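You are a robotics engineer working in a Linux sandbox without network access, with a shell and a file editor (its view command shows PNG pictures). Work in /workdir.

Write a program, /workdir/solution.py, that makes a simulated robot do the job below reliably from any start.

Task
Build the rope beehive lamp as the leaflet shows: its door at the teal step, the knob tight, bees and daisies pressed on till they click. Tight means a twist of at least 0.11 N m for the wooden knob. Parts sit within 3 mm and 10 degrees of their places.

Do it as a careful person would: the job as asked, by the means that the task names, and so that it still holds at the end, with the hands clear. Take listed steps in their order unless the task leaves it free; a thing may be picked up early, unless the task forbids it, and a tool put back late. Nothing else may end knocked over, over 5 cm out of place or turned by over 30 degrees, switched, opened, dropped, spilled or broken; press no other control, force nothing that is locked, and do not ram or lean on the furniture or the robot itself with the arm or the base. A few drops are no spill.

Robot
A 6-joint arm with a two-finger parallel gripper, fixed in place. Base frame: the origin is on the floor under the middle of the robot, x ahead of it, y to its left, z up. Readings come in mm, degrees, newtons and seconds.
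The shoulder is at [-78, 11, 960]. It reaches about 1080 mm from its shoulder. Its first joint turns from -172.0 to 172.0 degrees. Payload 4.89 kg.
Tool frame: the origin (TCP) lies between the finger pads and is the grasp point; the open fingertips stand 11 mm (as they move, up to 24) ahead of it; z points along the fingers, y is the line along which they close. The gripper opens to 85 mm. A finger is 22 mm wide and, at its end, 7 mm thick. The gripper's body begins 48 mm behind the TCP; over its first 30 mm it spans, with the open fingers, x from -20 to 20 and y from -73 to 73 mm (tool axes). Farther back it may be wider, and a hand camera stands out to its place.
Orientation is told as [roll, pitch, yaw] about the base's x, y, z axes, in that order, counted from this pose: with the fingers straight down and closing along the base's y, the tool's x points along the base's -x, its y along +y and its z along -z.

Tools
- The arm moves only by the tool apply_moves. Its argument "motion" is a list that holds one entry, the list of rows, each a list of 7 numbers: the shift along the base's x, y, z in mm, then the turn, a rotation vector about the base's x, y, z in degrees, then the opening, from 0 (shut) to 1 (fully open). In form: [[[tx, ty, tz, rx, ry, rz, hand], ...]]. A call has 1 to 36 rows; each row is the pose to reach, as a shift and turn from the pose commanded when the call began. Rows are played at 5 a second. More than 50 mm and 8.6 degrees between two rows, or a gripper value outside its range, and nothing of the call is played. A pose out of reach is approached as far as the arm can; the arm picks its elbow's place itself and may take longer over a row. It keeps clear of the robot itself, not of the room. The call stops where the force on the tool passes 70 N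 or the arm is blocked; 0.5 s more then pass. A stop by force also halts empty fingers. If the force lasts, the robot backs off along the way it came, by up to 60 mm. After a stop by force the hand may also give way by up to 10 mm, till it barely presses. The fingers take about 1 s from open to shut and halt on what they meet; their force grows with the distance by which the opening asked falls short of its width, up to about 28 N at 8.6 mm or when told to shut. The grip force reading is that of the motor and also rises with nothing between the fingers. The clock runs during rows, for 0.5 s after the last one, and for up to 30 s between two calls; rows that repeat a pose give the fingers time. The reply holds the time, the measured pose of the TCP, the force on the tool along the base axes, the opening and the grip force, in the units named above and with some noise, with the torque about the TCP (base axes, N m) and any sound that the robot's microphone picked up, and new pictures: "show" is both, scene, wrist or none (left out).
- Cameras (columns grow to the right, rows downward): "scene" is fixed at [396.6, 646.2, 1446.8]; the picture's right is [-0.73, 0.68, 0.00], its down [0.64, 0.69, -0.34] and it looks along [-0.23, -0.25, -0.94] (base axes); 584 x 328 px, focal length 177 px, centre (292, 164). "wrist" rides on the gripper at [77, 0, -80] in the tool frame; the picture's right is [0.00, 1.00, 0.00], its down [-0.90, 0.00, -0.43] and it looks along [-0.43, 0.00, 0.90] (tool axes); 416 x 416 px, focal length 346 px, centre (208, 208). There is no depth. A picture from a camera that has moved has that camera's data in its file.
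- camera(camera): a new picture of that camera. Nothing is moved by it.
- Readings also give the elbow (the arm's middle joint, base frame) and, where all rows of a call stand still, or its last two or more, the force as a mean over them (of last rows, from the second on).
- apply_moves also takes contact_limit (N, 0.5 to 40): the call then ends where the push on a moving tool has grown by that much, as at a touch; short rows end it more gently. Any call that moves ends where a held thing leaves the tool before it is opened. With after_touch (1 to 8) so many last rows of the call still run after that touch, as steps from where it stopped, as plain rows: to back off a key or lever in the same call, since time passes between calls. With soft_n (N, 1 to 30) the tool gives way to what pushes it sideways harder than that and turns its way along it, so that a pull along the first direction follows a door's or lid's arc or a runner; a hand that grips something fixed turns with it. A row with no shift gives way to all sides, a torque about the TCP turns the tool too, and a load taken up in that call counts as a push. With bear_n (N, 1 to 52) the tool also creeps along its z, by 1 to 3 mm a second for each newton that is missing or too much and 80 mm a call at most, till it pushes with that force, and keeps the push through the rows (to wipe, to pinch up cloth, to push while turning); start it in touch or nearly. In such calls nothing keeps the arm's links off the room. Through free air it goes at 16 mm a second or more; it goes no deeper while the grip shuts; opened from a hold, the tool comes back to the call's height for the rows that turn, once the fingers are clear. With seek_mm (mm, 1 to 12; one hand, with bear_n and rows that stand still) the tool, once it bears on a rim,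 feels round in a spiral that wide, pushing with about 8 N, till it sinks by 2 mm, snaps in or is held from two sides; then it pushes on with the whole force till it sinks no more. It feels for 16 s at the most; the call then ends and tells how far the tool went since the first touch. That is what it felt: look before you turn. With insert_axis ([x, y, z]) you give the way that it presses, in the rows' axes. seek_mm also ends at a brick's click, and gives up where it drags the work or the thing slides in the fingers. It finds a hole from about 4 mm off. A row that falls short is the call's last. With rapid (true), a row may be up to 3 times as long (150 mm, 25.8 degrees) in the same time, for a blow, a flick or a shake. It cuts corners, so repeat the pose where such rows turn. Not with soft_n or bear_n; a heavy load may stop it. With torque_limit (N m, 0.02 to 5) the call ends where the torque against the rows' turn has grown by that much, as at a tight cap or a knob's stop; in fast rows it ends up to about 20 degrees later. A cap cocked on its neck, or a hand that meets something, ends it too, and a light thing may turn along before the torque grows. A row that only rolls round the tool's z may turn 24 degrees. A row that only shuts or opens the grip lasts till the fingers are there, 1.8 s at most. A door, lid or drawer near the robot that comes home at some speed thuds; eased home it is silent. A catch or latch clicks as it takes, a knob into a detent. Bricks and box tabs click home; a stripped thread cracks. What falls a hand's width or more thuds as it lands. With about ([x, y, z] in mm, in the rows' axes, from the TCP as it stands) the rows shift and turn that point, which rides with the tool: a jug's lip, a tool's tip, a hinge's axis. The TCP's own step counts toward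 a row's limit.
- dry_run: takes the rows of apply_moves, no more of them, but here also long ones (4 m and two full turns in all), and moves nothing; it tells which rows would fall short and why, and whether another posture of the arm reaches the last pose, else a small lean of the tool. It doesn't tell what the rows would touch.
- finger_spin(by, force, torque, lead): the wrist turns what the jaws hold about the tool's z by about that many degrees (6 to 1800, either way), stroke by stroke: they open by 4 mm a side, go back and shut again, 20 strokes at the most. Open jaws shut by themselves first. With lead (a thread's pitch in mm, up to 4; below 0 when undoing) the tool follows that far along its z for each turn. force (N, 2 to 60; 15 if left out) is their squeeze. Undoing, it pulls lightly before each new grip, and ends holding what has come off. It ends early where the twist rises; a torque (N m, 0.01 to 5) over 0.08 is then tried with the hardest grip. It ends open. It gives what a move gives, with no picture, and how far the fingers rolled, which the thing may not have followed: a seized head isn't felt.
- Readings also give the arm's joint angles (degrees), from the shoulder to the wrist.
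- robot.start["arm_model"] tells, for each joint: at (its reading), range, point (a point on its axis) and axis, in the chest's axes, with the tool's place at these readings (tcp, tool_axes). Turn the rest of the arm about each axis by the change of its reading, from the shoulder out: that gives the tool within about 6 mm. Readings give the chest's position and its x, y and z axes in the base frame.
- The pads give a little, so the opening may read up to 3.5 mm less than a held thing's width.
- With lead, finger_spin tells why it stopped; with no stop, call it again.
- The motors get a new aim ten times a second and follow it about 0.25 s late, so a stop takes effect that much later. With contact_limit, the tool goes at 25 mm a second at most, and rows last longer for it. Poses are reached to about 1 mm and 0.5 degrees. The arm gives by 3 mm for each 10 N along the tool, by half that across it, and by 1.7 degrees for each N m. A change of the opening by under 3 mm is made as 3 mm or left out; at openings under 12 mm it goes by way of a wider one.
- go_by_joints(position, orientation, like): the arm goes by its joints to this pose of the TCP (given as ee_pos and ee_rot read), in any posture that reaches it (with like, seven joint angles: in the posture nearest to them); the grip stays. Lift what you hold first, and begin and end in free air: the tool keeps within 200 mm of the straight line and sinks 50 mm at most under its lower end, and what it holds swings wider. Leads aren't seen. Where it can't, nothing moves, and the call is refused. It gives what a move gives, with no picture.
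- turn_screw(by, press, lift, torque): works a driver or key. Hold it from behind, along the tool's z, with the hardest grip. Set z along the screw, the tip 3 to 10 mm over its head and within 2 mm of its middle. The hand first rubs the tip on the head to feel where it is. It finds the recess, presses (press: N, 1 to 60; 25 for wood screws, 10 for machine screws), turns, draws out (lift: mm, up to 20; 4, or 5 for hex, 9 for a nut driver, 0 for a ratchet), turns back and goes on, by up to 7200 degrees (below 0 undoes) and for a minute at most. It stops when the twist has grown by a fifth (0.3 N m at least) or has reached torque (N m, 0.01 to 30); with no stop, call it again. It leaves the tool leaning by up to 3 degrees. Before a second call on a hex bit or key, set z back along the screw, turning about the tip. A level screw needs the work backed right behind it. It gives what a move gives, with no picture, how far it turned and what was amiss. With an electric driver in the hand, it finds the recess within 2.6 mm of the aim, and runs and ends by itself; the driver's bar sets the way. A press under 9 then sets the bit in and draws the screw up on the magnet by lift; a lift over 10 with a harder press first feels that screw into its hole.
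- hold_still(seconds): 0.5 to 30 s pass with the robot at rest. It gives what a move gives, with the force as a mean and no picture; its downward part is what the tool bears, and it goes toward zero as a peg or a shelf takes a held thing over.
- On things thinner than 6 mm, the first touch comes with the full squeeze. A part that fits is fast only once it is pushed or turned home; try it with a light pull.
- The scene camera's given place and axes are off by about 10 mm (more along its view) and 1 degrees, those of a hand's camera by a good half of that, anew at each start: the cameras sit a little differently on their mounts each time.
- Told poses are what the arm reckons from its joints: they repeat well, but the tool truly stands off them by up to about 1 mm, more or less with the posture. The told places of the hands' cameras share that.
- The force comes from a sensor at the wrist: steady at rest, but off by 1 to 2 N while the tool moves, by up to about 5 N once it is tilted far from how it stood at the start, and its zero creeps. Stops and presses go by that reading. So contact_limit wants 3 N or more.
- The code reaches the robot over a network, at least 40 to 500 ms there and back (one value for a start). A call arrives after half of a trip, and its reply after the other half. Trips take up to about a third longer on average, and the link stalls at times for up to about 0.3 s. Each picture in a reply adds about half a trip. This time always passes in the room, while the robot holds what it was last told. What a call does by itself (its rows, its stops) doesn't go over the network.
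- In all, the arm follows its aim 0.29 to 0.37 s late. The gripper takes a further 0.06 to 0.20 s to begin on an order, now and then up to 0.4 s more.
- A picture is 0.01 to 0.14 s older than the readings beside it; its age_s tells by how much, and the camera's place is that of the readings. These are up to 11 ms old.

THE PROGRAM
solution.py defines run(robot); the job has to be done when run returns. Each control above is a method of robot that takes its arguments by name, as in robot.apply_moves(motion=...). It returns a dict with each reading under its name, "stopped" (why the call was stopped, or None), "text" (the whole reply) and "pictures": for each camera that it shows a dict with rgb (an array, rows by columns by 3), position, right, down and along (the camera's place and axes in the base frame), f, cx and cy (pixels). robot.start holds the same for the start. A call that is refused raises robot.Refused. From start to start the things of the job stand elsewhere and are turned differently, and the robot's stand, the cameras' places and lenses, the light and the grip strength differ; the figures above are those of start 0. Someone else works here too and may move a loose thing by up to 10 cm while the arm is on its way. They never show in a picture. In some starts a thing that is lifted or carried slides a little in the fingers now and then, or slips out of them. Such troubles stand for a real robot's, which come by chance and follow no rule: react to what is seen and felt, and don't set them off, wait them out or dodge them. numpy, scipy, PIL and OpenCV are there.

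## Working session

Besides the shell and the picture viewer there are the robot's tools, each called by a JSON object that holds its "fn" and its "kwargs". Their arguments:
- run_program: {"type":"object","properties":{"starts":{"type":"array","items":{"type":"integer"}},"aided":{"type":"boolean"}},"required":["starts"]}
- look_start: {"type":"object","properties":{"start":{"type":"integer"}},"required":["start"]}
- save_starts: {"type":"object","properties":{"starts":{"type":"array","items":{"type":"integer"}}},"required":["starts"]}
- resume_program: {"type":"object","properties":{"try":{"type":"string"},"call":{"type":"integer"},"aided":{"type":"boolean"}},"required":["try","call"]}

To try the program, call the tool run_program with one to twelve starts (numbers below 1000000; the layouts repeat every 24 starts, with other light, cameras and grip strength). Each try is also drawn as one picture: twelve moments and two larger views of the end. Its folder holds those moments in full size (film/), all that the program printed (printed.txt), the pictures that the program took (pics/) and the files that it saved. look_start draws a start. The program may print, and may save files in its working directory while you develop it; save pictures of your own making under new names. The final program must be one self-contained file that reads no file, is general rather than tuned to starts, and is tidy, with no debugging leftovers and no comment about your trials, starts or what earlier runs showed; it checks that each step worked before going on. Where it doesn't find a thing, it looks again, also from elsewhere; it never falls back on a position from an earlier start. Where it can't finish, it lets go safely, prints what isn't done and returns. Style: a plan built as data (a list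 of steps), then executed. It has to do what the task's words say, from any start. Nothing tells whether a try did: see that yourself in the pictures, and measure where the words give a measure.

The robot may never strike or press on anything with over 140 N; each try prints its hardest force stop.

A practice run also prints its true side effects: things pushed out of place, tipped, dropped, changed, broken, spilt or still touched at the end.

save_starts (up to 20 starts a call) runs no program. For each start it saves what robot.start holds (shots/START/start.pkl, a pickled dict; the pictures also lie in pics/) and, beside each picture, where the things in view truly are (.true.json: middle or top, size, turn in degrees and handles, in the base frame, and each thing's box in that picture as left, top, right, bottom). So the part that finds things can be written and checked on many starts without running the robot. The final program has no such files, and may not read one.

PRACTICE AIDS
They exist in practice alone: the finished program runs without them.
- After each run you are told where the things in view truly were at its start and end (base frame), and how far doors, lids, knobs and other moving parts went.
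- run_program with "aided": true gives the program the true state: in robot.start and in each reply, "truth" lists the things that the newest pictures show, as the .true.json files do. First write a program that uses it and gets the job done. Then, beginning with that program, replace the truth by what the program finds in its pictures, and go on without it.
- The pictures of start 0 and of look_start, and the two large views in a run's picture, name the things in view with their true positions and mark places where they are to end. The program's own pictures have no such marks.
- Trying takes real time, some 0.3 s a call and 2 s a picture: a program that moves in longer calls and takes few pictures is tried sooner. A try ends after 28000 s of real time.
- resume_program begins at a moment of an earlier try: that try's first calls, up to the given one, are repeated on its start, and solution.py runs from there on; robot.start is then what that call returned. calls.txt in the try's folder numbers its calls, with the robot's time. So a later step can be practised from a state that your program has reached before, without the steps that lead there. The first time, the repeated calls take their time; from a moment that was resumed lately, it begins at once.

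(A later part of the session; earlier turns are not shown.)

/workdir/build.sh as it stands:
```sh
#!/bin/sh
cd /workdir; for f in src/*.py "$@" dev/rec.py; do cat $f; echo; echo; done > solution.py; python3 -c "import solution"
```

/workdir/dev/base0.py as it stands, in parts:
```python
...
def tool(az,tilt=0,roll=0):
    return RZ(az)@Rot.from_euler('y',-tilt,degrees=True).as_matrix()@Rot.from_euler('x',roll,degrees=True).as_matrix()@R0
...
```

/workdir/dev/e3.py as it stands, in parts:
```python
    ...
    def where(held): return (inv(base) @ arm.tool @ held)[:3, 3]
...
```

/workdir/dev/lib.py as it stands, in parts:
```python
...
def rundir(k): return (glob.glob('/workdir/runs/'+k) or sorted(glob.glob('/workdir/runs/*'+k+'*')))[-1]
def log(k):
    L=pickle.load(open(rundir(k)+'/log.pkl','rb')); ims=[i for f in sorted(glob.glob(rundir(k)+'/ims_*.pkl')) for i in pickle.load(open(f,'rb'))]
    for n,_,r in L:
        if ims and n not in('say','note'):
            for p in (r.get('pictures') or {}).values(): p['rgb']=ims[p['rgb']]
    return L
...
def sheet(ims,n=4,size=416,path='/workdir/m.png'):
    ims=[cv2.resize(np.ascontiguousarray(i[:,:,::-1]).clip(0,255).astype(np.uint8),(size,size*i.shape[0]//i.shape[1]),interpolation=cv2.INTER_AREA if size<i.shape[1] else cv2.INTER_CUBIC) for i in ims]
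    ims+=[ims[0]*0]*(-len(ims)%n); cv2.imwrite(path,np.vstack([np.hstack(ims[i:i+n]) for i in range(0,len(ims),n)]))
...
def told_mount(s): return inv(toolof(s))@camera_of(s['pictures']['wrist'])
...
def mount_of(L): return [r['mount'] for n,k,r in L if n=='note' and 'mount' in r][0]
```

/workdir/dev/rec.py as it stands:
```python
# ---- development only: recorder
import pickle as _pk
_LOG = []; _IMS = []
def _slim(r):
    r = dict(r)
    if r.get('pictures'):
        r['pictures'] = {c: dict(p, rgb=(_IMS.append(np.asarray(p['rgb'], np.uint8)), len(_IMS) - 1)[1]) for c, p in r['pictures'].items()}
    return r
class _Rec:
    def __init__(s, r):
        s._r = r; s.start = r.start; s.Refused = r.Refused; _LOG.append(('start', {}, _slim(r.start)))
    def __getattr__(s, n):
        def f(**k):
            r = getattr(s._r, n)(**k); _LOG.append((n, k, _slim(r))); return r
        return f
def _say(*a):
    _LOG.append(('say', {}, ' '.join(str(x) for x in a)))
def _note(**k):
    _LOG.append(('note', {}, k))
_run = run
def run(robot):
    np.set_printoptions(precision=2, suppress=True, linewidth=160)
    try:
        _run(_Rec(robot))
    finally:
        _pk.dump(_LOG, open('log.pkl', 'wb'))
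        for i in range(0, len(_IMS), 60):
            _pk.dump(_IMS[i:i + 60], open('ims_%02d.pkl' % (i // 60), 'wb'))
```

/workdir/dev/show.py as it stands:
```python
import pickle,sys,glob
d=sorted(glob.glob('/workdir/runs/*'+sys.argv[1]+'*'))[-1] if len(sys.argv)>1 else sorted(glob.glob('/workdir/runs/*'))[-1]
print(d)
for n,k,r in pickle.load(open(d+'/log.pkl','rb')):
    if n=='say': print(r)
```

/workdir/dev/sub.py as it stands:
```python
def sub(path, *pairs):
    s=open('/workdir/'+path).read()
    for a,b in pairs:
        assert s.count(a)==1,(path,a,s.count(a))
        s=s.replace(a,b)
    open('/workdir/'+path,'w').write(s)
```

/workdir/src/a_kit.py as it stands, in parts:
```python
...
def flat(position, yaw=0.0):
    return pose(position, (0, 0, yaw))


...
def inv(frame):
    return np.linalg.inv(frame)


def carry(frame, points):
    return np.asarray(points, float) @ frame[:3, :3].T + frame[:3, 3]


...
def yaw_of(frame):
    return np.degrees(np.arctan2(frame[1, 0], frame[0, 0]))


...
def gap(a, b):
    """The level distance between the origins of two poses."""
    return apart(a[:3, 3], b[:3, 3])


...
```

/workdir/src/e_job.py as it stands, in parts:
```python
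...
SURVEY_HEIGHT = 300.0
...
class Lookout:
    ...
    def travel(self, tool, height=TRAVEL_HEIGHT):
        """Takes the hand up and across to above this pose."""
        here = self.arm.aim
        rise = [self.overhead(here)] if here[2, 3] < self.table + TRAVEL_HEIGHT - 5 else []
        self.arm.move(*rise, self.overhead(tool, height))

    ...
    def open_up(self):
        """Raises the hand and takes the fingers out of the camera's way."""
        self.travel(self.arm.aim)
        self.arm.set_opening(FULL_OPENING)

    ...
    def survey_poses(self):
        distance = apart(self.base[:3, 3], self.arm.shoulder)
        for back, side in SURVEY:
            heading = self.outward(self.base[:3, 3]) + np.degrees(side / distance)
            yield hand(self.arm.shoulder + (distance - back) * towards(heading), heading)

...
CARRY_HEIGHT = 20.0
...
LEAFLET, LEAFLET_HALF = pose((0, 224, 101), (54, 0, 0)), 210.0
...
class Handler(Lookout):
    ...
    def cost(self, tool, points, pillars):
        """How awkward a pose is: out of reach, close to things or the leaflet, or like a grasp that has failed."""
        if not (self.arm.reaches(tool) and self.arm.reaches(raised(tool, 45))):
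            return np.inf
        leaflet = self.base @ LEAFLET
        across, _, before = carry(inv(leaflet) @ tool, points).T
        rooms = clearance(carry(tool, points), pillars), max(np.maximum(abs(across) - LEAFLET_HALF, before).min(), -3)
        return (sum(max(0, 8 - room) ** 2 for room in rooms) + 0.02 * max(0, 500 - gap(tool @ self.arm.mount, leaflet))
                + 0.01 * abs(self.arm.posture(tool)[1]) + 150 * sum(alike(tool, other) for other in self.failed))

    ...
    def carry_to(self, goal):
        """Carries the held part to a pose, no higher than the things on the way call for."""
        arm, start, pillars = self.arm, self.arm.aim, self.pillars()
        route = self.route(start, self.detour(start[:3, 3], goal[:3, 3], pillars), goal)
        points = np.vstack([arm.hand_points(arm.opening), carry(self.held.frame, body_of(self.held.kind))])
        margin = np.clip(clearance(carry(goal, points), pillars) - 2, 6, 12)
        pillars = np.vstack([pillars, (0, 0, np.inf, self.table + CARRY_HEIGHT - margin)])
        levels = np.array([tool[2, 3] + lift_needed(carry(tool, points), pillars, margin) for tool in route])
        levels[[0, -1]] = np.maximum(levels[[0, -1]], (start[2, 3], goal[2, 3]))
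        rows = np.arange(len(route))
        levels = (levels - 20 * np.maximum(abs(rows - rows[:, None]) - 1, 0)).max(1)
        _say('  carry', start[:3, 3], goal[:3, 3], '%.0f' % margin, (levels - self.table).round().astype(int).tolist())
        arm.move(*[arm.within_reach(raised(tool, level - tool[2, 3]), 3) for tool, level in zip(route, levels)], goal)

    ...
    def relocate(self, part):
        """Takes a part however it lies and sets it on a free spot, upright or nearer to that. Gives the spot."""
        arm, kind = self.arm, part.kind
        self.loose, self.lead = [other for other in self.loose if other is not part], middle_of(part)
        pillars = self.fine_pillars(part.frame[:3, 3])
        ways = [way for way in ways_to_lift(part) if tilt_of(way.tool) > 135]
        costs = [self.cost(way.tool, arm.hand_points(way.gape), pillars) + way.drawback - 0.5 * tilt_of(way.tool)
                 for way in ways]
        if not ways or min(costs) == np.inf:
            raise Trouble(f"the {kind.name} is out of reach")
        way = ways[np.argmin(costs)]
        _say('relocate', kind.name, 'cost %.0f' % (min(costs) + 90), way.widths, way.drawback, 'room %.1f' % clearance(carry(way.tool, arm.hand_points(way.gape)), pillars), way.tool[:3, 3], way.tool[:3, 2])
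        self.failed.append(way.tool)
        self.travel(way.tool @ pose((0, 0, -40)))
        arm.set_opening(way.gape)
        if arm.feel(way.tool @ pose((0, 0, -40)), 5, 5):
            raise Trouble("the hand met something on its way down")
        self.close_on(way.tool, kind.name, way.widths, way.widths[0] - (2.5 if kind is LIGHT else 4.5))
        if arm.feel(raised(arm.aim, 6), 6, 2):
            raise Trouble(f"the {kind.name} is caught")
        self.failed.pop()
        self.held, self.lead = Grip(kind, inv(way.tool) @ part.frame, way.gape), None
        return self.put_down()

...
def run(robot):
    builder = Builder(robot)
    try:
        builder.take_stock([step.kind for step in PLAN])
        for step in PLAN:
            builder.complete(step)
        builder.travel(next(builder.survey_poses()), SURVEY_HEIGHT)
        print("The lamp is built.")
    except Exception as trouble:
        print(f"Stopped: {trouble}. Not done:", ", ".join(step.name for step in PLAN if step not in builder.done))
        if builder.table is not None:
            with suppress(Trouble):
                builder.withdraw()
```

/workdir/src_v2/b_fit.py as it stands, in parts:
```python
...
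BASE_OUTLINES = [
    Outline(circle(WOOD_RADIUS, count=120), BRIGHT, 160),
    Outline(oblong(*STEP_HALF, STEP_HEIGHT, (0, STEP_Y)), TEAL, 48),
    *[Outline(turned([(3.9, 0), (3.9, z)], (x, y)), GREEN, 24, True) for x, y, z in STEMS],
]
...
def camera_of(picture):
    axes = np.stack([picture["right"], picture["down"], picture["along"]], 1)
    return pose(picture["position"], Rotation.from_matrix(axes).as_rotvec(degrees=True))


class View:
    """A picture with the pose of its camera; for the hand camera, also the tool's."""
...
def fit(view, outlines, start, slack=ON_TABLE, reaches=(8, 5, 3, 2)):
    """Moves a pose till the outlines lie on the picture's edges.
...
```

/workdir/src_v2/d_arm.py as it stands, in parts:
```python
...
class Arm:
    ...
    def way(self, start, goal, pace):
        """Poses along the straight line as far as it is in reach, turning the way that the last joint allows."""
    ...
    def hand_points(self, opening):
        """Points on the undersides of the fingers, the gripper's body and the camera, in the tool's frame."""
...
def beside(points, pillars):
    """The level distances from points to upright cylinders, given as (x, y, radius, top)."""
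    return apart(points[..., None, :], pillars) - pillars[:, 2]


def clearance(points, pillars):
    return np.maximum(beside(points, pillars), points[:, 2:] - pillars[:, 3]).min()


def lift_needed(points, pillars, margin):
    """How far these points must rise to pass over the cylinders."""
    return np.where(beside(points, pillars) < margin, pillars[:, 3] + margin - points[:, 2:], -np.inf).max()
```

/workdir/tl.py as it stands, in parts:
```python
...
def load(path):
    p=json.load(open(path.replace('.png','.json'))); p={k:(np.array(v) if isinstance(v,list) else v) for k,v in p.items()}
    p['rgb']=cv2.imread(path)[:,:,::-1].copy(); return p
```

{"fn": "run_program", "kwargs": {"starts": [101,202,303,404,505,606], "aided": false}}

```text
start 101: the program ran to its end; ended at 1184 s after 414 calls; force stops 0; side effects: none; picture: runs/035_start101/film.png
truly, at the start (base frame, mm): wood slice base middle [708.0, 284.0, 815.0], turned -94.0 degrees; battery tea light middle [588.0, 96.0, 756.0], turned -147.0 degrees; battery tea light middle [578.0, 11.0, 756.0], turned 34.0 degrees; door rope coil middle [541.0, 627.0, 748.0], turned 6.0 degrees; door rope coil middle [547.0, -105.0, 748.0], turned -8.0 degrees; wide rope coil middle [746.0, 629.0, 748.0], turned -72.0 degrees; broad rope coil middle [716.0, -115.0, 748.0], turned -175.0 degrees; middle rope coil middle [763.0, 485.0, 748.0], turned -60.0 degrees; narrow rope coil middle [764.0, 12.0, 748.0], turned -156.0 degrees; top rope coil middle [634.0, 495.0, 748.0], turned -132.0 degrees; wooden knob middle [676.0, 96.0, 753.0], turned 60.0 degrees; resin bee middle [560.0, 219.0, 747.0], turned 115.0 degrees; resin bee middle [500.0, 170.0, 747.0], turned 65.0 degrees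; resin bee middle [551.0, 157.0, 747.0], turned -10.0 degrees; wooden daisy middle [548.0, 497.0, 747.0], turned 103.0 degrees; wooden daisy middle [503.0, 269.0, 747.0], turned 7.0 degrees
truly, at the end (base frame, mm): wood slice base middle [710.0, 288.0, 815.0], turned -95.0 degrees; battery tea light middle [681.0, 291.0, 783.0], turned 40.0 degrees; door rope coil middle [712.0, 288.0, 780.0], turned -95.0 degrees; door rope coil middle [712.0, 288.0, 795.0], turned -94.0 degrees; wide rope coil middle [710.0, 288.0, 811.0], turned 84.0 degrees; broad rope coil middle [710.0, 288.0, 826.0], turned -96.0 degrees; middle rope coil middle [710.0, 288.0, 842.0], turned 84.0 degrees; narrow rope coil middle [711.0, 288.0, 857.0], turned -95.0 degrees; top rope coil middle [710.0, 288.0, 873.0], turned -95.0 degrees; wooden knob middle [710.0, 288.0, 895.0], turned 70.0 degrees; resin bee middle [691.0, 203.0, 824.0], turned -95.0 degrees; resin bee middle [760.0, 217.0, 849.0], turned -95.0 degrees; resin bee middle [706.0, 375.0, 809.0], turned -95.0 degrees; wooden daisy middle [637.0, 241.0, 780.0], turned 120.0 degrees; wooden daisy middle [647.0, 348.0, 780.0], turned -60.0 degrees
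wide coil (layer 3): the fingers met something beside the wide coil
The lamp is built.

start 202: the program ran to its end; ended at 964 s after 413 calls; force stops 0; side effects: none; picture: runs/035_start202/film.png
truly, at the start (base frame, mm): wood slice base middle [713.0, 350.0, 815.0], turned -90.0 degrees; battery tea light middle [658.0, 500.0, 756.0], turned -6.0 degrees; battery tea light middle [662.0, 134.0, 756.0], turned -55.0 degrees; door rope coil middle [551.0, 681.0, 748.0], turned -85.0 degrees; door rope coil middle [584.0, 2.0, 748.0], turned -83.0 degrees; wide rope coil middle [733.0, 675.0, 748.0], turned -70.0 degrees; broad rope coil middle [749.0, 35.0, 748.0], turned 171.0 degrees; middle rope coil middle [763.0, 535.0, 748.0], turned -60.0 degrees; narrow rope coil middle [770.0, 176.0, 748.0], turned -84.0 degrees; top rope coil middle [547.0, 451.0, 748.0], turned 74.0 degrees; wooden knob middle [694.0, 187.0, 753.0], turned -104.0 degrees; resin bee middle [531.0, 352.0, 747.0], turned -97.0 degrees; resin bee middle [510.0, 256.0, 747.0], turned 150.0 degrees; resin bee middle [495.0, 144.0, 747.0], turned 134.0 degrees; wooden daisy middle [475.0, 322.0, 747.0], turned -83.0 degrees; wooden daisy middle [627.0, 194.0, 747.0], turned -88.0 degrees
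truly, at the end (base frame, mm): wood slice base middle [713.0, 351.0, 815.0], turned -91.0 degrees; battery tea light middle [682.0, 351.0, 783.0], turned -72.0 degrees; door rope coil middle [714.0, 351.0, 795.0], turned -93.0 degrees; door rope coil middle [714.0, 351.0, 780.0], turned -91.0 degrees; wide rope coil middle [713.0, 351.0, 811.0], turned 89.0 degrees; broad rope coil middle [713.0, 351.0, 826.0], turned -93.0 degrees; middle rope coil middle [713.0, 351.0, 842.0], turned 89.0 degrees; narrow rope coil middle [713.0, 351.0, 857.0], turned -90.0 degrees; top rope coil middle [713.0, 351.0, 873.0], turned 90.0 degrees; wooden knob middle [713.0, 351.0, 895.0], turned -122.0 degrees; resin bee middle [701.0, 437.0, 809.0], turned -91.0 degrees; resin bee middle [700.0, 265.0, 824.0], turned -90.0 degrees; resin bee middle [768.0, 284.0, 849.0], turned -90.0 degrees; wooden daisy middle [645.0, 405.0, 780.0], turned -127.0 degrees; wooden daisy middle [644.0, 298.0, 780.0], turned -55.0 degrees
wide coil (layer 3): the part slipped out of the fingers
The lamp is built.

start 303: the program ran to its end; ended at 928 s after 399 calls; force stops 0; side effects: none; picture: runs/035_start303/film.png
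truly, at the start (base frame, mm): wood slice base middle [713.0, 300.0, 815.0], turned -90.0 degrees; battery tea light middle [571.0, 41.0, 756.0], turned -179.0 degrees; battery tea light middle [500.0, 104.0, 756.0], turned 8.0 degrees; door rope coil middle [563.0, 604.0, 748.0], turned 86.0 degrees; door rope coil middle [633.0, -74.0, 748.0], turned -67.0 degrees; wide rope coil middle [770.0, 635.0, 748.0], turned 85.0 degrees; broad rope coil middle [812.0, -36.0, 748.0], turned -8.0 degrees; middle rope coil middle [755.0, 485.0, 748.0], turned 80.0 degrees; narrow rope coil middle [772.0, 92.0, 748.0], turned -74.0 degrees; top rope coil middle [534.0, 409.0, 748.0], turned 78.0 degrees; wooden knob middle [668.0, 76.0, 753.0], turned 95.0 degrees; resin bee middle [546.0, 260.0, 747.0], turned -114.0 degrees; resin bee middle [545.0, 163.0, 747.0], turned -160.0 degrees; resin bee middle [514.0, 30.0, 747.0], turned -120.0 degrees; wooden daisy middle [480.0, 266.0, 747.0], turned 30.0 degrees; wooden daisy middle [485.0, 173.0, 747.0], turned 115.0 degrees
truly, at the end (base frame, mm): wood slice base middle [713.0, 301.0, 815.0], turned -91.0 degrees; battery tea light middle [683.0, 301.0, 783.0], turned 9.0 degrees; door rope coil middle [715.0, 301.0, 780.0], turned -90.0 degrees; door rope coil middle [714.0, 301.0, 795.0], turned -95.0 degrees; wide rope coil middle [713.0, 301.0, 811.0], turned 88.0 degrees; broad rope coil middle [713.0, 302.0, 826.0], turned 90.0 degrees; middle rope coil middle [713.0, 302.0, 842.0], turned -90.0 degrees; narrow rope coil middle [713.0, 302.0, 857.0], turned -91.0 degrees; top rope coil middle [713.0, 301.0, 873.0], turned 89.0 degrees; wooden knob middle [713.0, 301.0, 895.0], turned 94.0 degrees; resin bee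 middle [702.0, 387.0, 809.0], turned -91.0 degrees; resin bee middle [700.0, 215.0, 824.0], turned -91.0 degrees; resin bee middle [768.0, 234.0, 849.0], turned -91.0 degrees; wooden daisy middle [645.0, 356.0, 780.0], turned -55.0 degrees; wooden daisy middle [644.0, 249.0, 780.0], turned 162.0 degrees
The lamp is built.

start 404: the program ran to its end; ended at 988 s after 397 calls; force stops 0; side effects: none; picture: runs/035_start404/film.png
truly, at the start (base frame, mm): wood slice base middle [327.0, 681.0, 815.0], turned -45.0 degrees; battery tea light middle [208.0, 596.0, 756.0], turned 88.0 degrees; battery tea light middle [103.0, 588.0, 756.0], turned 81.0 degrees; door rope coil middle [24.0, 824.0, 748.0], turned 135.0 degrees; door rope coil middle [445.0, 295.0, 748.0], turned 68.0 degrees; wide rope coil middle [119.0, 961.0, 748.0], turned -115.0 degrees; broad rope coil middle [610.0, 429.0, 748.0], turned 150.0 degrees; middle rope coil middle [232.0, 847.0, 748.0], turned -15.0 degrees; narrow rope coil middle [426.0, 531.0, 748.0], turned -31.0 degrees; top rope coil middle [106.0, 690.0, 748.0], turned 37.0 degrees; wooden knob middle [529.0, 603.0, 753.0], turned -57.0 degrees; resin bee middle [274.0, 528.0, 747.0], turned 25.0 degrees; resin bee middle [325.0, 438.0, 747.0], turned 90.0 degrees; resin bee middle [344.0, 362.0, 747.0], turned -111.0 degrees; wooden daisy middle [156.0, 551.0, 747.0], turned -60.0 degrees; wooden daisy middle [227.0, 463.0, 747.0], turned 53.0 degrees
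truly, at the end (base frame, mm): wood slice base middle [327.0, 681.0, 815.0], turned -45.0 degrees; battery tea light middle [306.0, 659.0, 783.0], turned 51.0 degrees; door rope coil middle [328.0, 681.0, 780.0], turned -45.0 degrees; door rope coil middle [328.0, 682.0, 795.0], turned -45.0 degrees; wide rope coil middle [327.0, 680.0, 811.0], turned -45.0 degrees; broad rope coil middle [328.0, 681.0, 826.0], turned 135.0 degrees; middle rope coil middle [328.0, 681.0, 842.0], turned 134.0 degrees; narrow rope coil middle [328.0, 681.0, 857.0], turned -46.0 degrees; top rope coil middle [328.0, 680.0, 873.0], turned 135.0 degrees; wooden knob middle [327.0, 681.0, 895.0], turned -72.0 degrees; resin bee middle [258.0, 733.0, 809.0], turned -45.0 degrees; resin bee middle [414.0, 673.0, 849.0], turned -45.0 degrees; resin bee middle [379.0, 611.0, 824.0], turned -45.0 degrees; wooden daisy middle [241.0, 670.0, 780.0], turned -82.0 degrees; wooden daisy middle [316.0, 594.0, 780.0], turned 98.0 degrees
The lamp is built.

start 505: the program ran to its end; ended at 969 s after 385 calls; force stops 0; side effects: none; picture: runs/035_start505/film.png
truly, at the start (base frame, mm): wood slice base middle [398.0, 681.0, 815.0], turned -45.0 degrees; battery tea light middle [421.0, 404.0, 756.0], turned -125.0 degrees; battery tea light middle [160.0, 738.0, 756.0], turned 104.0 degrees; door rope coil middle [28.0, 789.0, 748.0], turned 48.0 degrees; door rope coil middle [572.0, 302.0, 748.0], turned 72.0 degrees; wide rope coil middle [168.0, 914.0, 748.0], turned -25.0 degrees; broad rope coil middle [624.0, 515.0, 748.0], turned -135.0 degrees; middle rope coil middle [303.0, 847.0, 748.0], turned -15.0 degrees; narrow rope coil middle [498.0,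 456.0, 748.0], turned 134.0 degrees; top rope coil middle [240.0, 754.0, 748.0], turned 139.0 degrees; wooden knob middle [542.0, 570.0, 753.0], turned 77.0 degrees; resin bee middle [224.0, 580.0, 747.0], turned 146.0 degrees; resin bee middle [314.0, 518.0, 747.0], turned -167.0 degrees; resin bee middle [297.0, 581.0, 747.0], turned -166.0 degrees; wooden daisy middle [137.0, 649.0, 747.0], turned -163.0 degrees; wooden daisy middle [366.0, 489.0, 747.0], turned 12.0 degrees
truly, at the end (base frame, mm): wood slice base middle [398.0, 681.0, 815.0], turned -45.0 degrees; battery tea light middle [377.0, 660.0, 783.0], turned -111.0 degrees; door rope coil middle [399.0, 682.0, 780.0], turned -47.0 degrees; door rope coil middle [398.0, 682.0, 795.0], turned -45.0 degrees; wide rope coil middle [398.0, 681.0, 811.0], turned 135.0 degrees; broad rope coil middle [398.0, 681.0, 826.0], turned -46.0 degrees; middle rope coil middle [398.0, 681.0, 842.0], turned 134.0 degrees; narrow rope coil middle [398.0, 681.0, 857.0], turned 135.0 degrees; top rope coil middle [398.0, 680.0, 873.0], turned 135.0 degrees; wooden knob middle [398.0, 681.0, 895.0], turned 62.0 degrees; resin bee middle [329.0, 734.0, 809.0], turned -45.0 degrees; resin bee middle [450.0, 611.0, 824.0], turned -46.0 degrees; resin bee middle [484.0, 673.0, 849.0], turned -45.0 degrees; wooden daisy middle [311.0, 671.0, 780.0], turned 171.0 degrees; wooden daisy middle [387.0, 595.0, 780.0], turned 27.0 degrees
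wide coil (layer 3): the wide coil is not where it was
The lamp is built.

start 606: the program ran to its end; ended at 1078 s after 412 calls; force stops 0; side effects: none; picture: runs/035_start606/film.png
truly, at the start (base frame, mm): wood slice base middle [713.0, 300.0, 815.0], turned -90.0 degrees; battery tea light middle [486.0, 288.0, 756.0], turned -13.0 degrees; battery tea light middle [593.0, 153.0, 756.0], turned -100.0 degrees; door rope coil middle [563.0, 622.0, 748.0], turned 9.0 degrees; door rope coil middle [545.0, -32.0, 748.0], turned -170.0 degrees; wide rope coil middle [766.0, 656.0, 748.0], turned -150.0 degrees; broad rope coil middle [771.0, -73.0, 748.0], turned -73.0 degrees; middle rope coil middle [763.0, 485.0, 748.0], turned -60.0 degrees; narrow rope coil middle [784.0, 122.0, 748.0], turned -178.0 degrees; top rope coil middle [627.0, 467.0, 748.0], turned -53.0 degrees; wooden knob middle [648.0, 85.0, 753.0], turned 161.0 degrees; resin bee middle [570.0, 306.0, 747.0], turned -132.0 degrees; resin bee middle [545.0, 173.0, 747.0], turned 7.0 degrees; resin bee middle [588.0, 99.0, 747.0], turned 3.0 degrees; wooden daisy middle [538.0, 370.0, 747.0], turned 166.0 degrees; wooden daisy middle [544.0, 244.0, 747.0], turned -7.0 degrees
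truly, at the end (base frame, mm): wood slice base middle [712.0, 300.0, 815.0], turned -91.0 degrees; battery tea light middle [683.0, 300.0, 783.0], turned -29.0 degrees; door rope coil middle [714.0, 300.0, 780.0], turned -91.0 degrees; door rope coil middle [714.0, 299.0, 795.0], turned -90.0 degrees; wide rope coil middle [713.0, 300.0, 811.0], turned -90.0 degrees; broad rope coil middle [712.0, 299.0, 826.0], turned -90.0 degrees; middle rope coil middle [713.0, 299.0, 842.0], turned 89.0 degrees; narrow rope coil middle [712.0, 299.0, 857.0], turned -91.0 degrees; top rope coil middle [712.0, 300.0, 873.0], turned -90.0 degrees; wooden knob middle [712.0, 300.0, 895.0], turned 164.0 degrees; wooden daisy middle [643.0, 247.0, 780.0], turned 18.0 degrees
The lamp is built.
```

View /workdir/runs/035_start606/film.png

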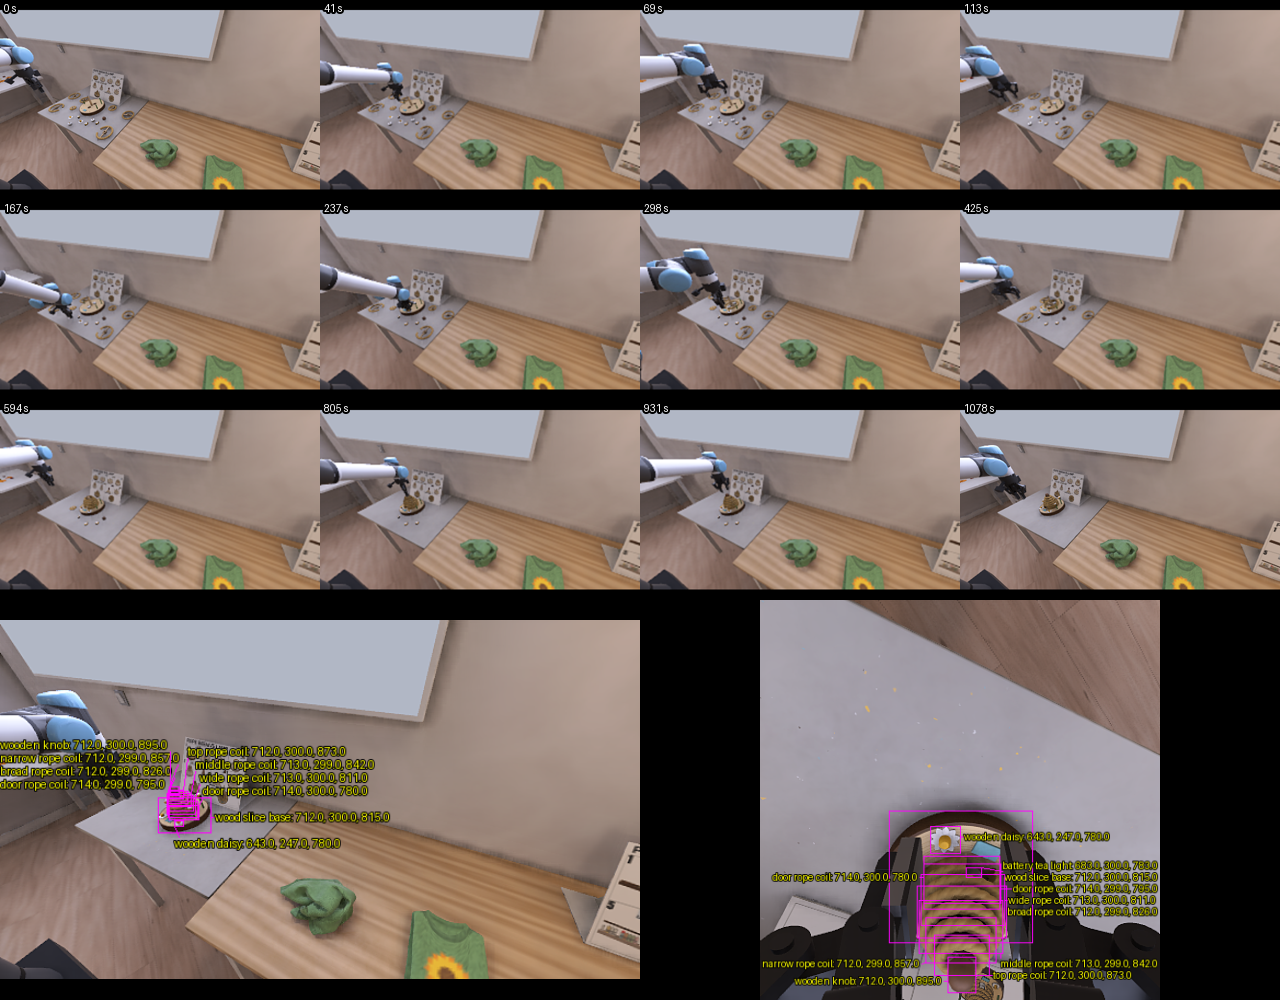

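```bash
cd /workdir; ls runs/035_start606/pics | tail -6; ls runs/035_start606/film; ls runs/035_start606/pics | wc -l
```

```text
451_wrist.json
451_wrist.png
453_wrist.json
453_wrist.png
463_wrist.json
463_wrist.png
00_0s.png
01_41s.png
02_69s.png
03_113s.png
04_167s.png
05_237s.png
06_298s.png
07_425s.png
08_594s.png
09_805s.png
10_931s.png
11_1078s.png
226
```

```bash
cd /workdir; python3 - <<'E'
import sys; sys.path.insert(0,'/workdir/dev')
from lib import *
F=sorted(glob.glob('runs/035_start606/pics/*_wrist.png'))
ims=[cv2.imread(f)[:,:,::-1] for f in F[-2:]]
z=cv2.imread('runs/035_start606/film/11_1078s.png')[:,:,::-1]; print(z.shape)
h,w=z.shape[:2]; ims.append(z[int(h*.33):int(h*.33)+int(h*.36),int(w*.19):int(w*.19)+int(h*.36)])
sheet(ims,3,400)
E
./build.sh
```

```text
(400, 640, 3)
```

View /workdir/m.png

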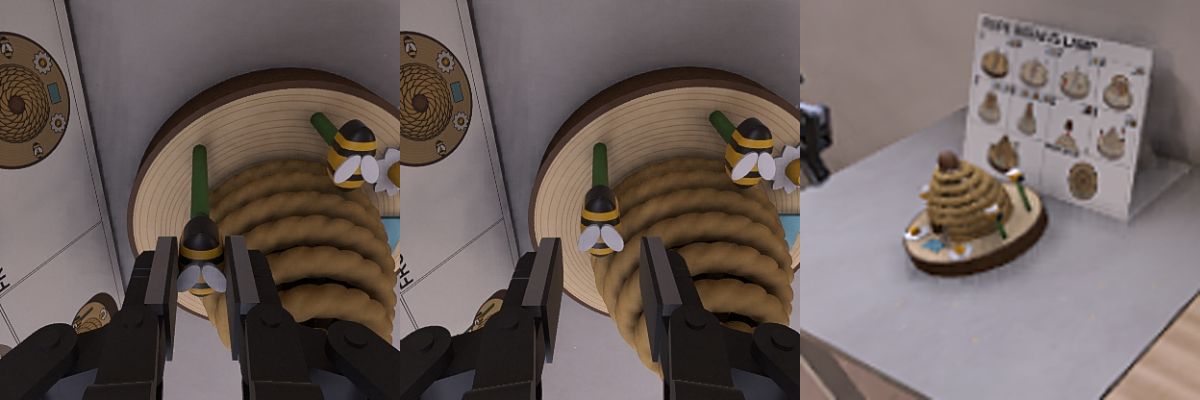

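```bash
cd /workdir; python3 - <<'E'
import sys; sys.path.insert(0,'/workdir/dev')
from sub import sub
sub('src/e_job.py',("""        builder.travel(next(builder.survey_poses()), SURVEY_HEIGHT)
        print""","""        builder.open_up()
        builder.travel(next(builder.survey_poses()), SURVEY_HEIGHT)
        print"""))
E
./build.sh
```

```text
(no output)
```

{"fn": "run_program", "kwargs": {"starts": [101], "aided": true}}

```text
start 101: the program ran to its end; ended at 1121 s after 424 calls; force stops 0; side effects: none; picture: runs/036_start101/film.png
truly, at the start (base frame, mm): wood slice base middle [708.0, 284.0, 815.0], turned -94.0 degrees; battery tea light middle [588.0, 96.0, 756.0], turned -147.0 degrees; battery tea light middle [578.0, 11.0, 756.0], turned 34.0 degrees; door rope coil middle [541.0, 627.0, 748.0], turned 6.0 degrees; door rope coil middle [547.0, -105.0, 748.0], turned -8.0 degrees; wide rope coil middle [746.0, 629.0, 748.0], turned -72.0 degrees; broad rope coil middle [716.0, -115.0, 748.0], turned -175.0 degrees; middle rope coil middle [763.0, 485.0, 748.0], turned -60.0 degrees; narrow rope coil middle [764.0, 12.0, 748.0], turned -156.0 degrees; top rope coil middle [634.0, 495.0, 748.0], turned -132.0 degrees; wooden knob middle [676.0, 96.0, 753.0], turned 60.0 degrees; resin bee middle [560.0, 219.0, 747.0], turned 115.0 degrees; resin bee middle [500.0, 170.0, 747.0], turned 65.0 degrees; resin bee middle [551.0, 157.0, 747.0], turned -10.0 degrees; wooden daisy middle [548.0, 497.0, 747.0], turned 103.0 degrees; wooden daisy middle [503.0, 269.0, 747.0], turned 7.0 degrees
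truly, at the end (base frame, mm): wood slice base middle [709.0, 285.0, 815.0], turned -94.0 degrees; battery tea light middle [679.0, 287.0, 783.0], turned 43.0 degrees; door rope coil middle [710.0, 285.0, 780.0], turned -95.0 degrees; door rope coil middle [710.0, 285.0, 795.0], turned -95.0 degrees; wide rope coil middle [709.0, 285.0, 811.0], turned -94.0 degrees; broad rope coil middle [709.0, 286.0, 826.0], turned -94.0 degrees; middle rope coil middle [709.0, 285.0, 842.0], turned 86.0 degrees; narrow rope coil middle [709.0, 286.0, 857.0], turned -95.0 degrees; top rope coil middle [709.0, 285.0, 873.0], turned -95.0 degrees; wooden knob middle [709.0, 285.0, 895.0], turned 71.0 degrees; resin bee middle [690.0, 200.0, 824.0], turned -94.0 degrees; resin bee middle [759.0, 214.0, 849.0], turned -94.0 degrees; resin bee middle [703.0, 372.0, 809.0], turned -95.0 degrees; wooden daisy middle [636.0, 237.0, 780.0], turned 121.0 degrees; wooden daisy middle [644.0, 344.0, 780.0], turned -59.0 degrees
The lamp is built.
```

```bash
cd /workdir; cat runs/035_start101/pics/$(ls runs/035_start101/pics | grep json | sed -n 20p); echo; python3 - <<'E'
import sys,json; sys.path.insert(0,'/workdir/dev')
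from lib import *
L=pickle.load(open(rundir('036_start101')+'/log.pkl','rb')); M=mount_of(L); T=told_mount(L[0][2])
base=flat((708,284,772),-94)
for f in sorted(glob.glob('runs/035_start101/pics/*_wrist.png')):
    j=json.load(open(f[:-3]+'json')); j=j.get('camera',j) if isinstance(j.get('camera'),dict) else j
    p=dict(j); p['rgb']=cv2.imread(f)[:,:,::-1]
    try: tool=camera_of(p)@inv(T)
    except Exception as e: print(j); break
    if gap(tool,base)>100: continue
    v=View(p,tool,M,40); b,s=fit(v,BASE_OUTLINES,base,reaches=(12,8,5,3,2))
    if s>0.4: base=flat(b[:3,3],yaw_of(b)); print(f[-13:-10],(tool[:3,3]-base[:3,3]).round(),base[:2,3].round(1),'%.1f %.2f'%(yaw_of(base),s))
E
```

```text
{"position": [495.4, 98.2, 880.7], "right": [-0.0, 1.0, -0.0011], "down": [0.813, 0.0006, 0.5823], "along": [0.5823, -0.0009, -0.813], "f": 346.2, "cx": 208.0, "cy": 208.0, "age_s": 0.133}
006 [-77. -33. 257.] [708.2 286.3] -93.7 0.93
016 [  2.  19. 223.] [707.7 286.9] -93.8 0.95
021 [ 21. -58. 223.] [708.7 286.7] -93.8 0.95
024 [  4. -60. 110.] [709.  286.3] -93.6 0.80
027 [-41.  44. 110.] [707.5 286.1] -94.0 0.87
061 [34. -4. 44.] [708.4 287. ] -93.9 0.68
067 [33. -3. 71.] [708.2 286.8] -93.8 0.79
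084 [-37.  -1.  45.] [710.4 289.1] -94.9 0.82
090 [-32.   3.  71.] [710.3 289.2] -94.8 0.86
105 [-63.  60.  48.] [710.1 289.3] -95.6 0.97
116 [-66.  59.  51.] [709.9 289.9] -95.2 0.94
131 [-74. -47.  46.] [711.  289.5] -95.2 1.00
143 [-73. -47.  51.] [710.8 289.7] -95.1 0.99
158 [  0.   0. 160.] [710.  290.6] -94.7 0.58
164 [  0.   0. 159.] [710.1 290.5] -94.8 0.91
179 [  0.  -0. 160.] [710.  290.8] -94.7 0.54
186 [  0.  -0. 160.] [710.  290.5] -94.7 0.90
201 [-72. -36. 268.] [710.9 290.2] -94.7 0.91
257 [  0.   0. 159.] [711.2 290. ] -94.8 0.60
263 [  0.  -0. 160.] [711.4 290.2] -94.8 0.83
277 [ -0.   0. 158.] [711.2 290.3] -94.8 0.64
284 [ -0.   0. 158.] [711.1 290.2] -94.8 0.80
299 [  0.   0. 158.] [711.3 290.2] -94.8 0.68
305 [  0.   0. 158.] [711.3 290.2] -94.8 0.80
319 [ -0.  -0. 162.] [711.3 290.2] -94.8 0.73
325 [  0.  -0. 162.] [711.1 290.1] -94.8 0.76
339 [ -0.  -0. 152.] [710.4 289.7] -94.8 0.83
344 [ -1.   0. 151.] [710.3 290. ] -94.8 0.82
358 [  1.   0. 158.] [710.5 289.8] -94.8 0.80
393 [ -0.  -0. 179.] [710.5 289.9] -94.9 0.89
407 [-4. 86. 76.] [709.5 290.4] -95.0 0.90
418 [-5. 85. 78.] [709.5 290.4] -94.8 0.79
432 [-20. -86.  90.] [710.8 290.1] -94.8 0.86
442 [-19. -85.  94.] [711.1 290.1] -94.8 0.81
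457 [ 50. -71. 116.] [710.9 290. ] -94.8 0.66
466 [ 50. -71. 120.] [710.9 290. ] -94.7 0.67
```

```bash
cd /workdir; sed -n 52,80p runs/035_start101/calls.txt | tr '\n' ';'; echo; python3 dev/show.py 036_start101 | awk '/take rear/{f=1} /take left daisy/{exit} f' | grep -v "scan\|confirm" | cut -c1-220; python3 dev/show.py 036_start101 | grep "^  base" | cut -c1-40 | tr '\n' ';'; python3 - <<'E'
import sys; sys.path.insert(0,'/workdir/dev')
from lib import *
F=[f for f in sorted(glob.glob('runs/035_start101/pics/*_wrist.png')) if 60<int(f[-13:-10])<91]
print([f[-13:-10] for f in F])
sheet([cv2.imread(f)[:,:,::-1] for f in F],4,300)
E
```

```text
52 114.2 s camera;53 120.0 s apply_moves;54 120.5 s camera;55 125.1 s apply_moves;56 125.5 s camera;57 129.1 s apply_moves;58 131.0 s apply_moves;59 133.3 s apply_moves;60 133.8 s camera;61 137.8 s apply_moves;62 140.0 s apply_moves;63 140.5 s camera;64 146.0 s apply_moves;65 146.5 s camera;66 148.5 s apply_moves;67 152.0 s apply_moves;68 154.2 s apply_moves;69 155.9 s apply_moves;70 156.4 s camera;71 161.4 s apply_moves;72 161.9 s camera;73 165.9 s apply_moves;74 166.4 s camera;75 169.9 s apply_moves;76 171.8 s apply_moves;77 174.1 s apply_moves;78 174.6 s camera;79 177.8 s apply_moves;80 180.2 s apply_moves;
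take rear tea light [589.28  97.42 740.38] 0 cost 10.6 lean 10 -110.0
  refit [-0.79 -0.59  0.  ] 2.60 0.91
  grip 27.6 7.4
  gripped [ 2.64 -0.13 32.85] [ 2.83 -0.16 32.82] 1.83 0.77
  carry [585.28  96.83 773.08] [740.48 282.84 817.2 ] 6 [53, 53, 53, 53, 53, 53, 53, 53, 53, 53, 53, 53, 53, 53, 53, 53, 53, 59, 71, 71, 71, 71, 78, 98, 101, 120, 120, 120, 120, 100, 80, 77]
  held [ 0.67 -0.08 -0.62] [-0.47  0.54  0.09] 0.72 27.6
    shift 0.6 px
  base [ 0.03 -0.12 -0.  ] -0.06 0.77
  lower [0. 0.] [0.16 0.45 0.  ] [-0.2 -0.6  0.2]
  inspect [ 0.02  0.1  -0.12] [-0.51  0.2   1.82] 0.97
take front tea light [579.07  12.48 740.38] 0 cost 10.0 lean 10 90.0
  refit [-0.79 -0.37 -0.  ] 3.01 0.95
  grip 27.2 5.0
  gripped [ 2.63 -0.38 32.15] [ 2.8  -0.15 32.13] -3.50 0.71
  carry [575.18  12.93 773.08] [675.17 288.39 816.5 ] 6 [52, 52, 52, 52, 52, 52, 52, 52, 52, 52, 70, 70, 70, 70, 70, 70, 76, 76]
  held [ 1.41  0.23 -1.33] [-0.7   2.91  0.13] 0.75 27.2
    shift 0.8 px
  base [-0.56  0.24 -0.  ] -0.22 0.88
  lower [0. 0.] [-0.08  0.25 -0.3 ] [-1.1  0.3  0.4]
  inspect [-0.03  0.2   0.57] [0.32 0.08 1.13] 0.96
  base [ 0.03 -0.12 -0.  ] -0.06 0.77;  base [-0.56  0.24 -0.  ] -0.22 0.88;  base [ 0.05  0.07 -0.  ] -0.25 0.93;  base [-0.13  0.35  0.  ] -0.17 0.99;  base [-0.28 -0.1  -0.  ] 0.39 0.97;  base [ 0.32 -0.17 -0.  ] 0.02 0.96;  base [-0.41  0.32 -0.  ] -0.09 0.93;  base [ 0.04  0.03 -0.  ] 0.05 0.94;  base [ 0.3  -0.22 -0.  ] -0.06 0.95;  base [-0.14  0.25 -0.  ] 0.00 0.96;  base [0.14 0.13 0.  ] 0.05 0.91;  base [-0.45 -0.37 -0.  ] -0.03 0.91;  base [ 0.95 -0.18  0.  ] -0.11 1.00;  base [-0.56  0.34  0.  ] 0.15 0.95;  base [0.05 0.02 0.  ] 0.08 1.00;['061', '067', '070', '072', '077', '081', '084', '090']
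```

View /workdir/m.png

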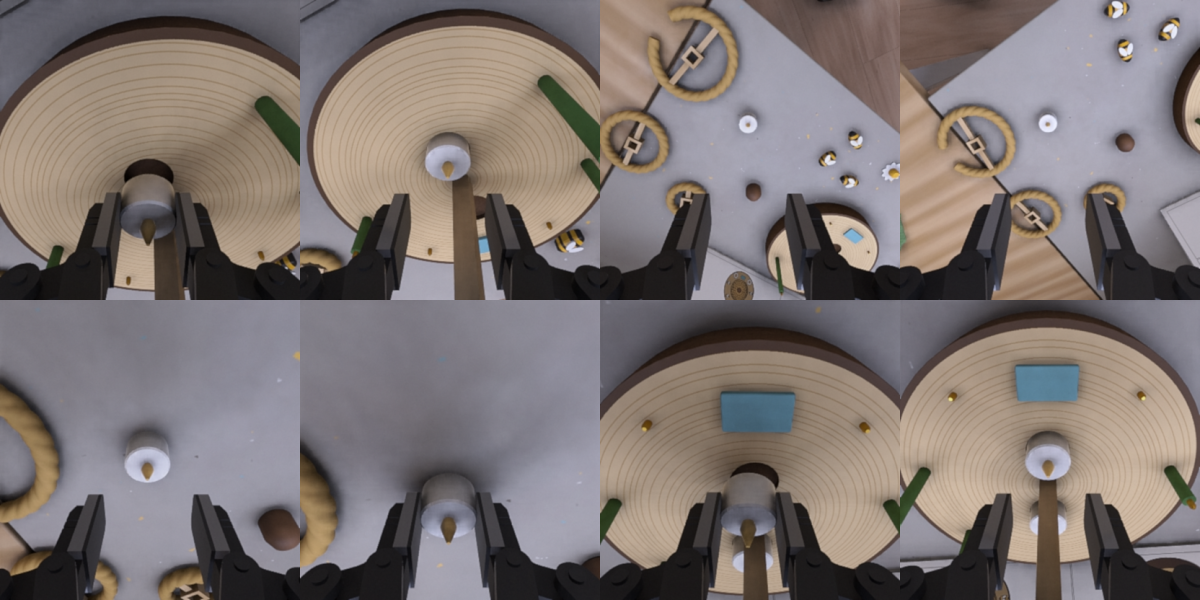

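```bash
cd /workdir; python3 - <<'E'
import sys; sys.path.insert(0,'/workdir/dev')
from sub import sub
sub('src/d_arm.py',("""def clearance(points, pillars):
    return np.maximum(beside(points, pillars), points[:, 2:] - pillars[:, 3]).min()


def lift_needed(points, pillars, margin):
    \"\"\"How far these points must rise to pass over the cylinders.\"\"\"
    return np.where(beside(points, pillars) < margin, pillars[:, 3] + margin - points[:, 2:], -np.inf).max()
""","""def clearances(points, pillars):
    \"\"\"How near these points come to each of the cylinders.\"\"\"
    return np.maximum(beside(points, pillars), points[:, 2:] - pillars[:, 3]).min(0)


def lift_needed(points, pillars, margins):
    \"\"\"How far these points must rise to pass over the cylinders.\"\"\"
    return np.where(beside(points, pillars) < margins, pillars[:, 3] + margins - points[:, 2:], -np.inf).max()
"""))
sub('src/e_job.py',
("""        rooms = clearance(carry(tool, points), pillars), max(np.maximum(abs(across) - LEAFLET_HALF, before).min(), -3)
""","""        rooms = (clearances(carry(tool, points), pillars).min(),
                 max(np.maximum(abs(across) - LEAFLET_HALF, before).min(), -3))
"""),
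("""        margin = np.clip(clearance(carry(goal, points), pillars) - 2, 6, 12)
        pillars = np.vstack([pillars, (0, 0, np.inf, self.table + CARRY_HEIGHT - margin)])
        levels = np.array([tool[2, 3] + lift_needed(carry(tool, points), pillars, margin) for tool in route])
""","""        margins = np.append(np.clip(clearances(carry(goal, points), pillars) - 2, 6, 12), CARRY_HEIGHT)
        pillars = np.vstack([pillars, (0, 0, np.inf, self.table)])
        levels = np.array([tool[2, 3] + lift_needed(carry(tool, points), pillars, margins) for tool in route])
"""),
("'%.0f' % margin,","'%.0f' % margins.min(),"),
("'room %.1f' % clearance(carry(way.tool, arm.hand_points(way.gape)), pillars)","'room %.1f' % clearances(carry(way.tool, arm.hand_points(way.gape)), pillars).min()"))
E
grep -n "clearance(" src/*.py; ./build.sh
```

```text
(no output)
```

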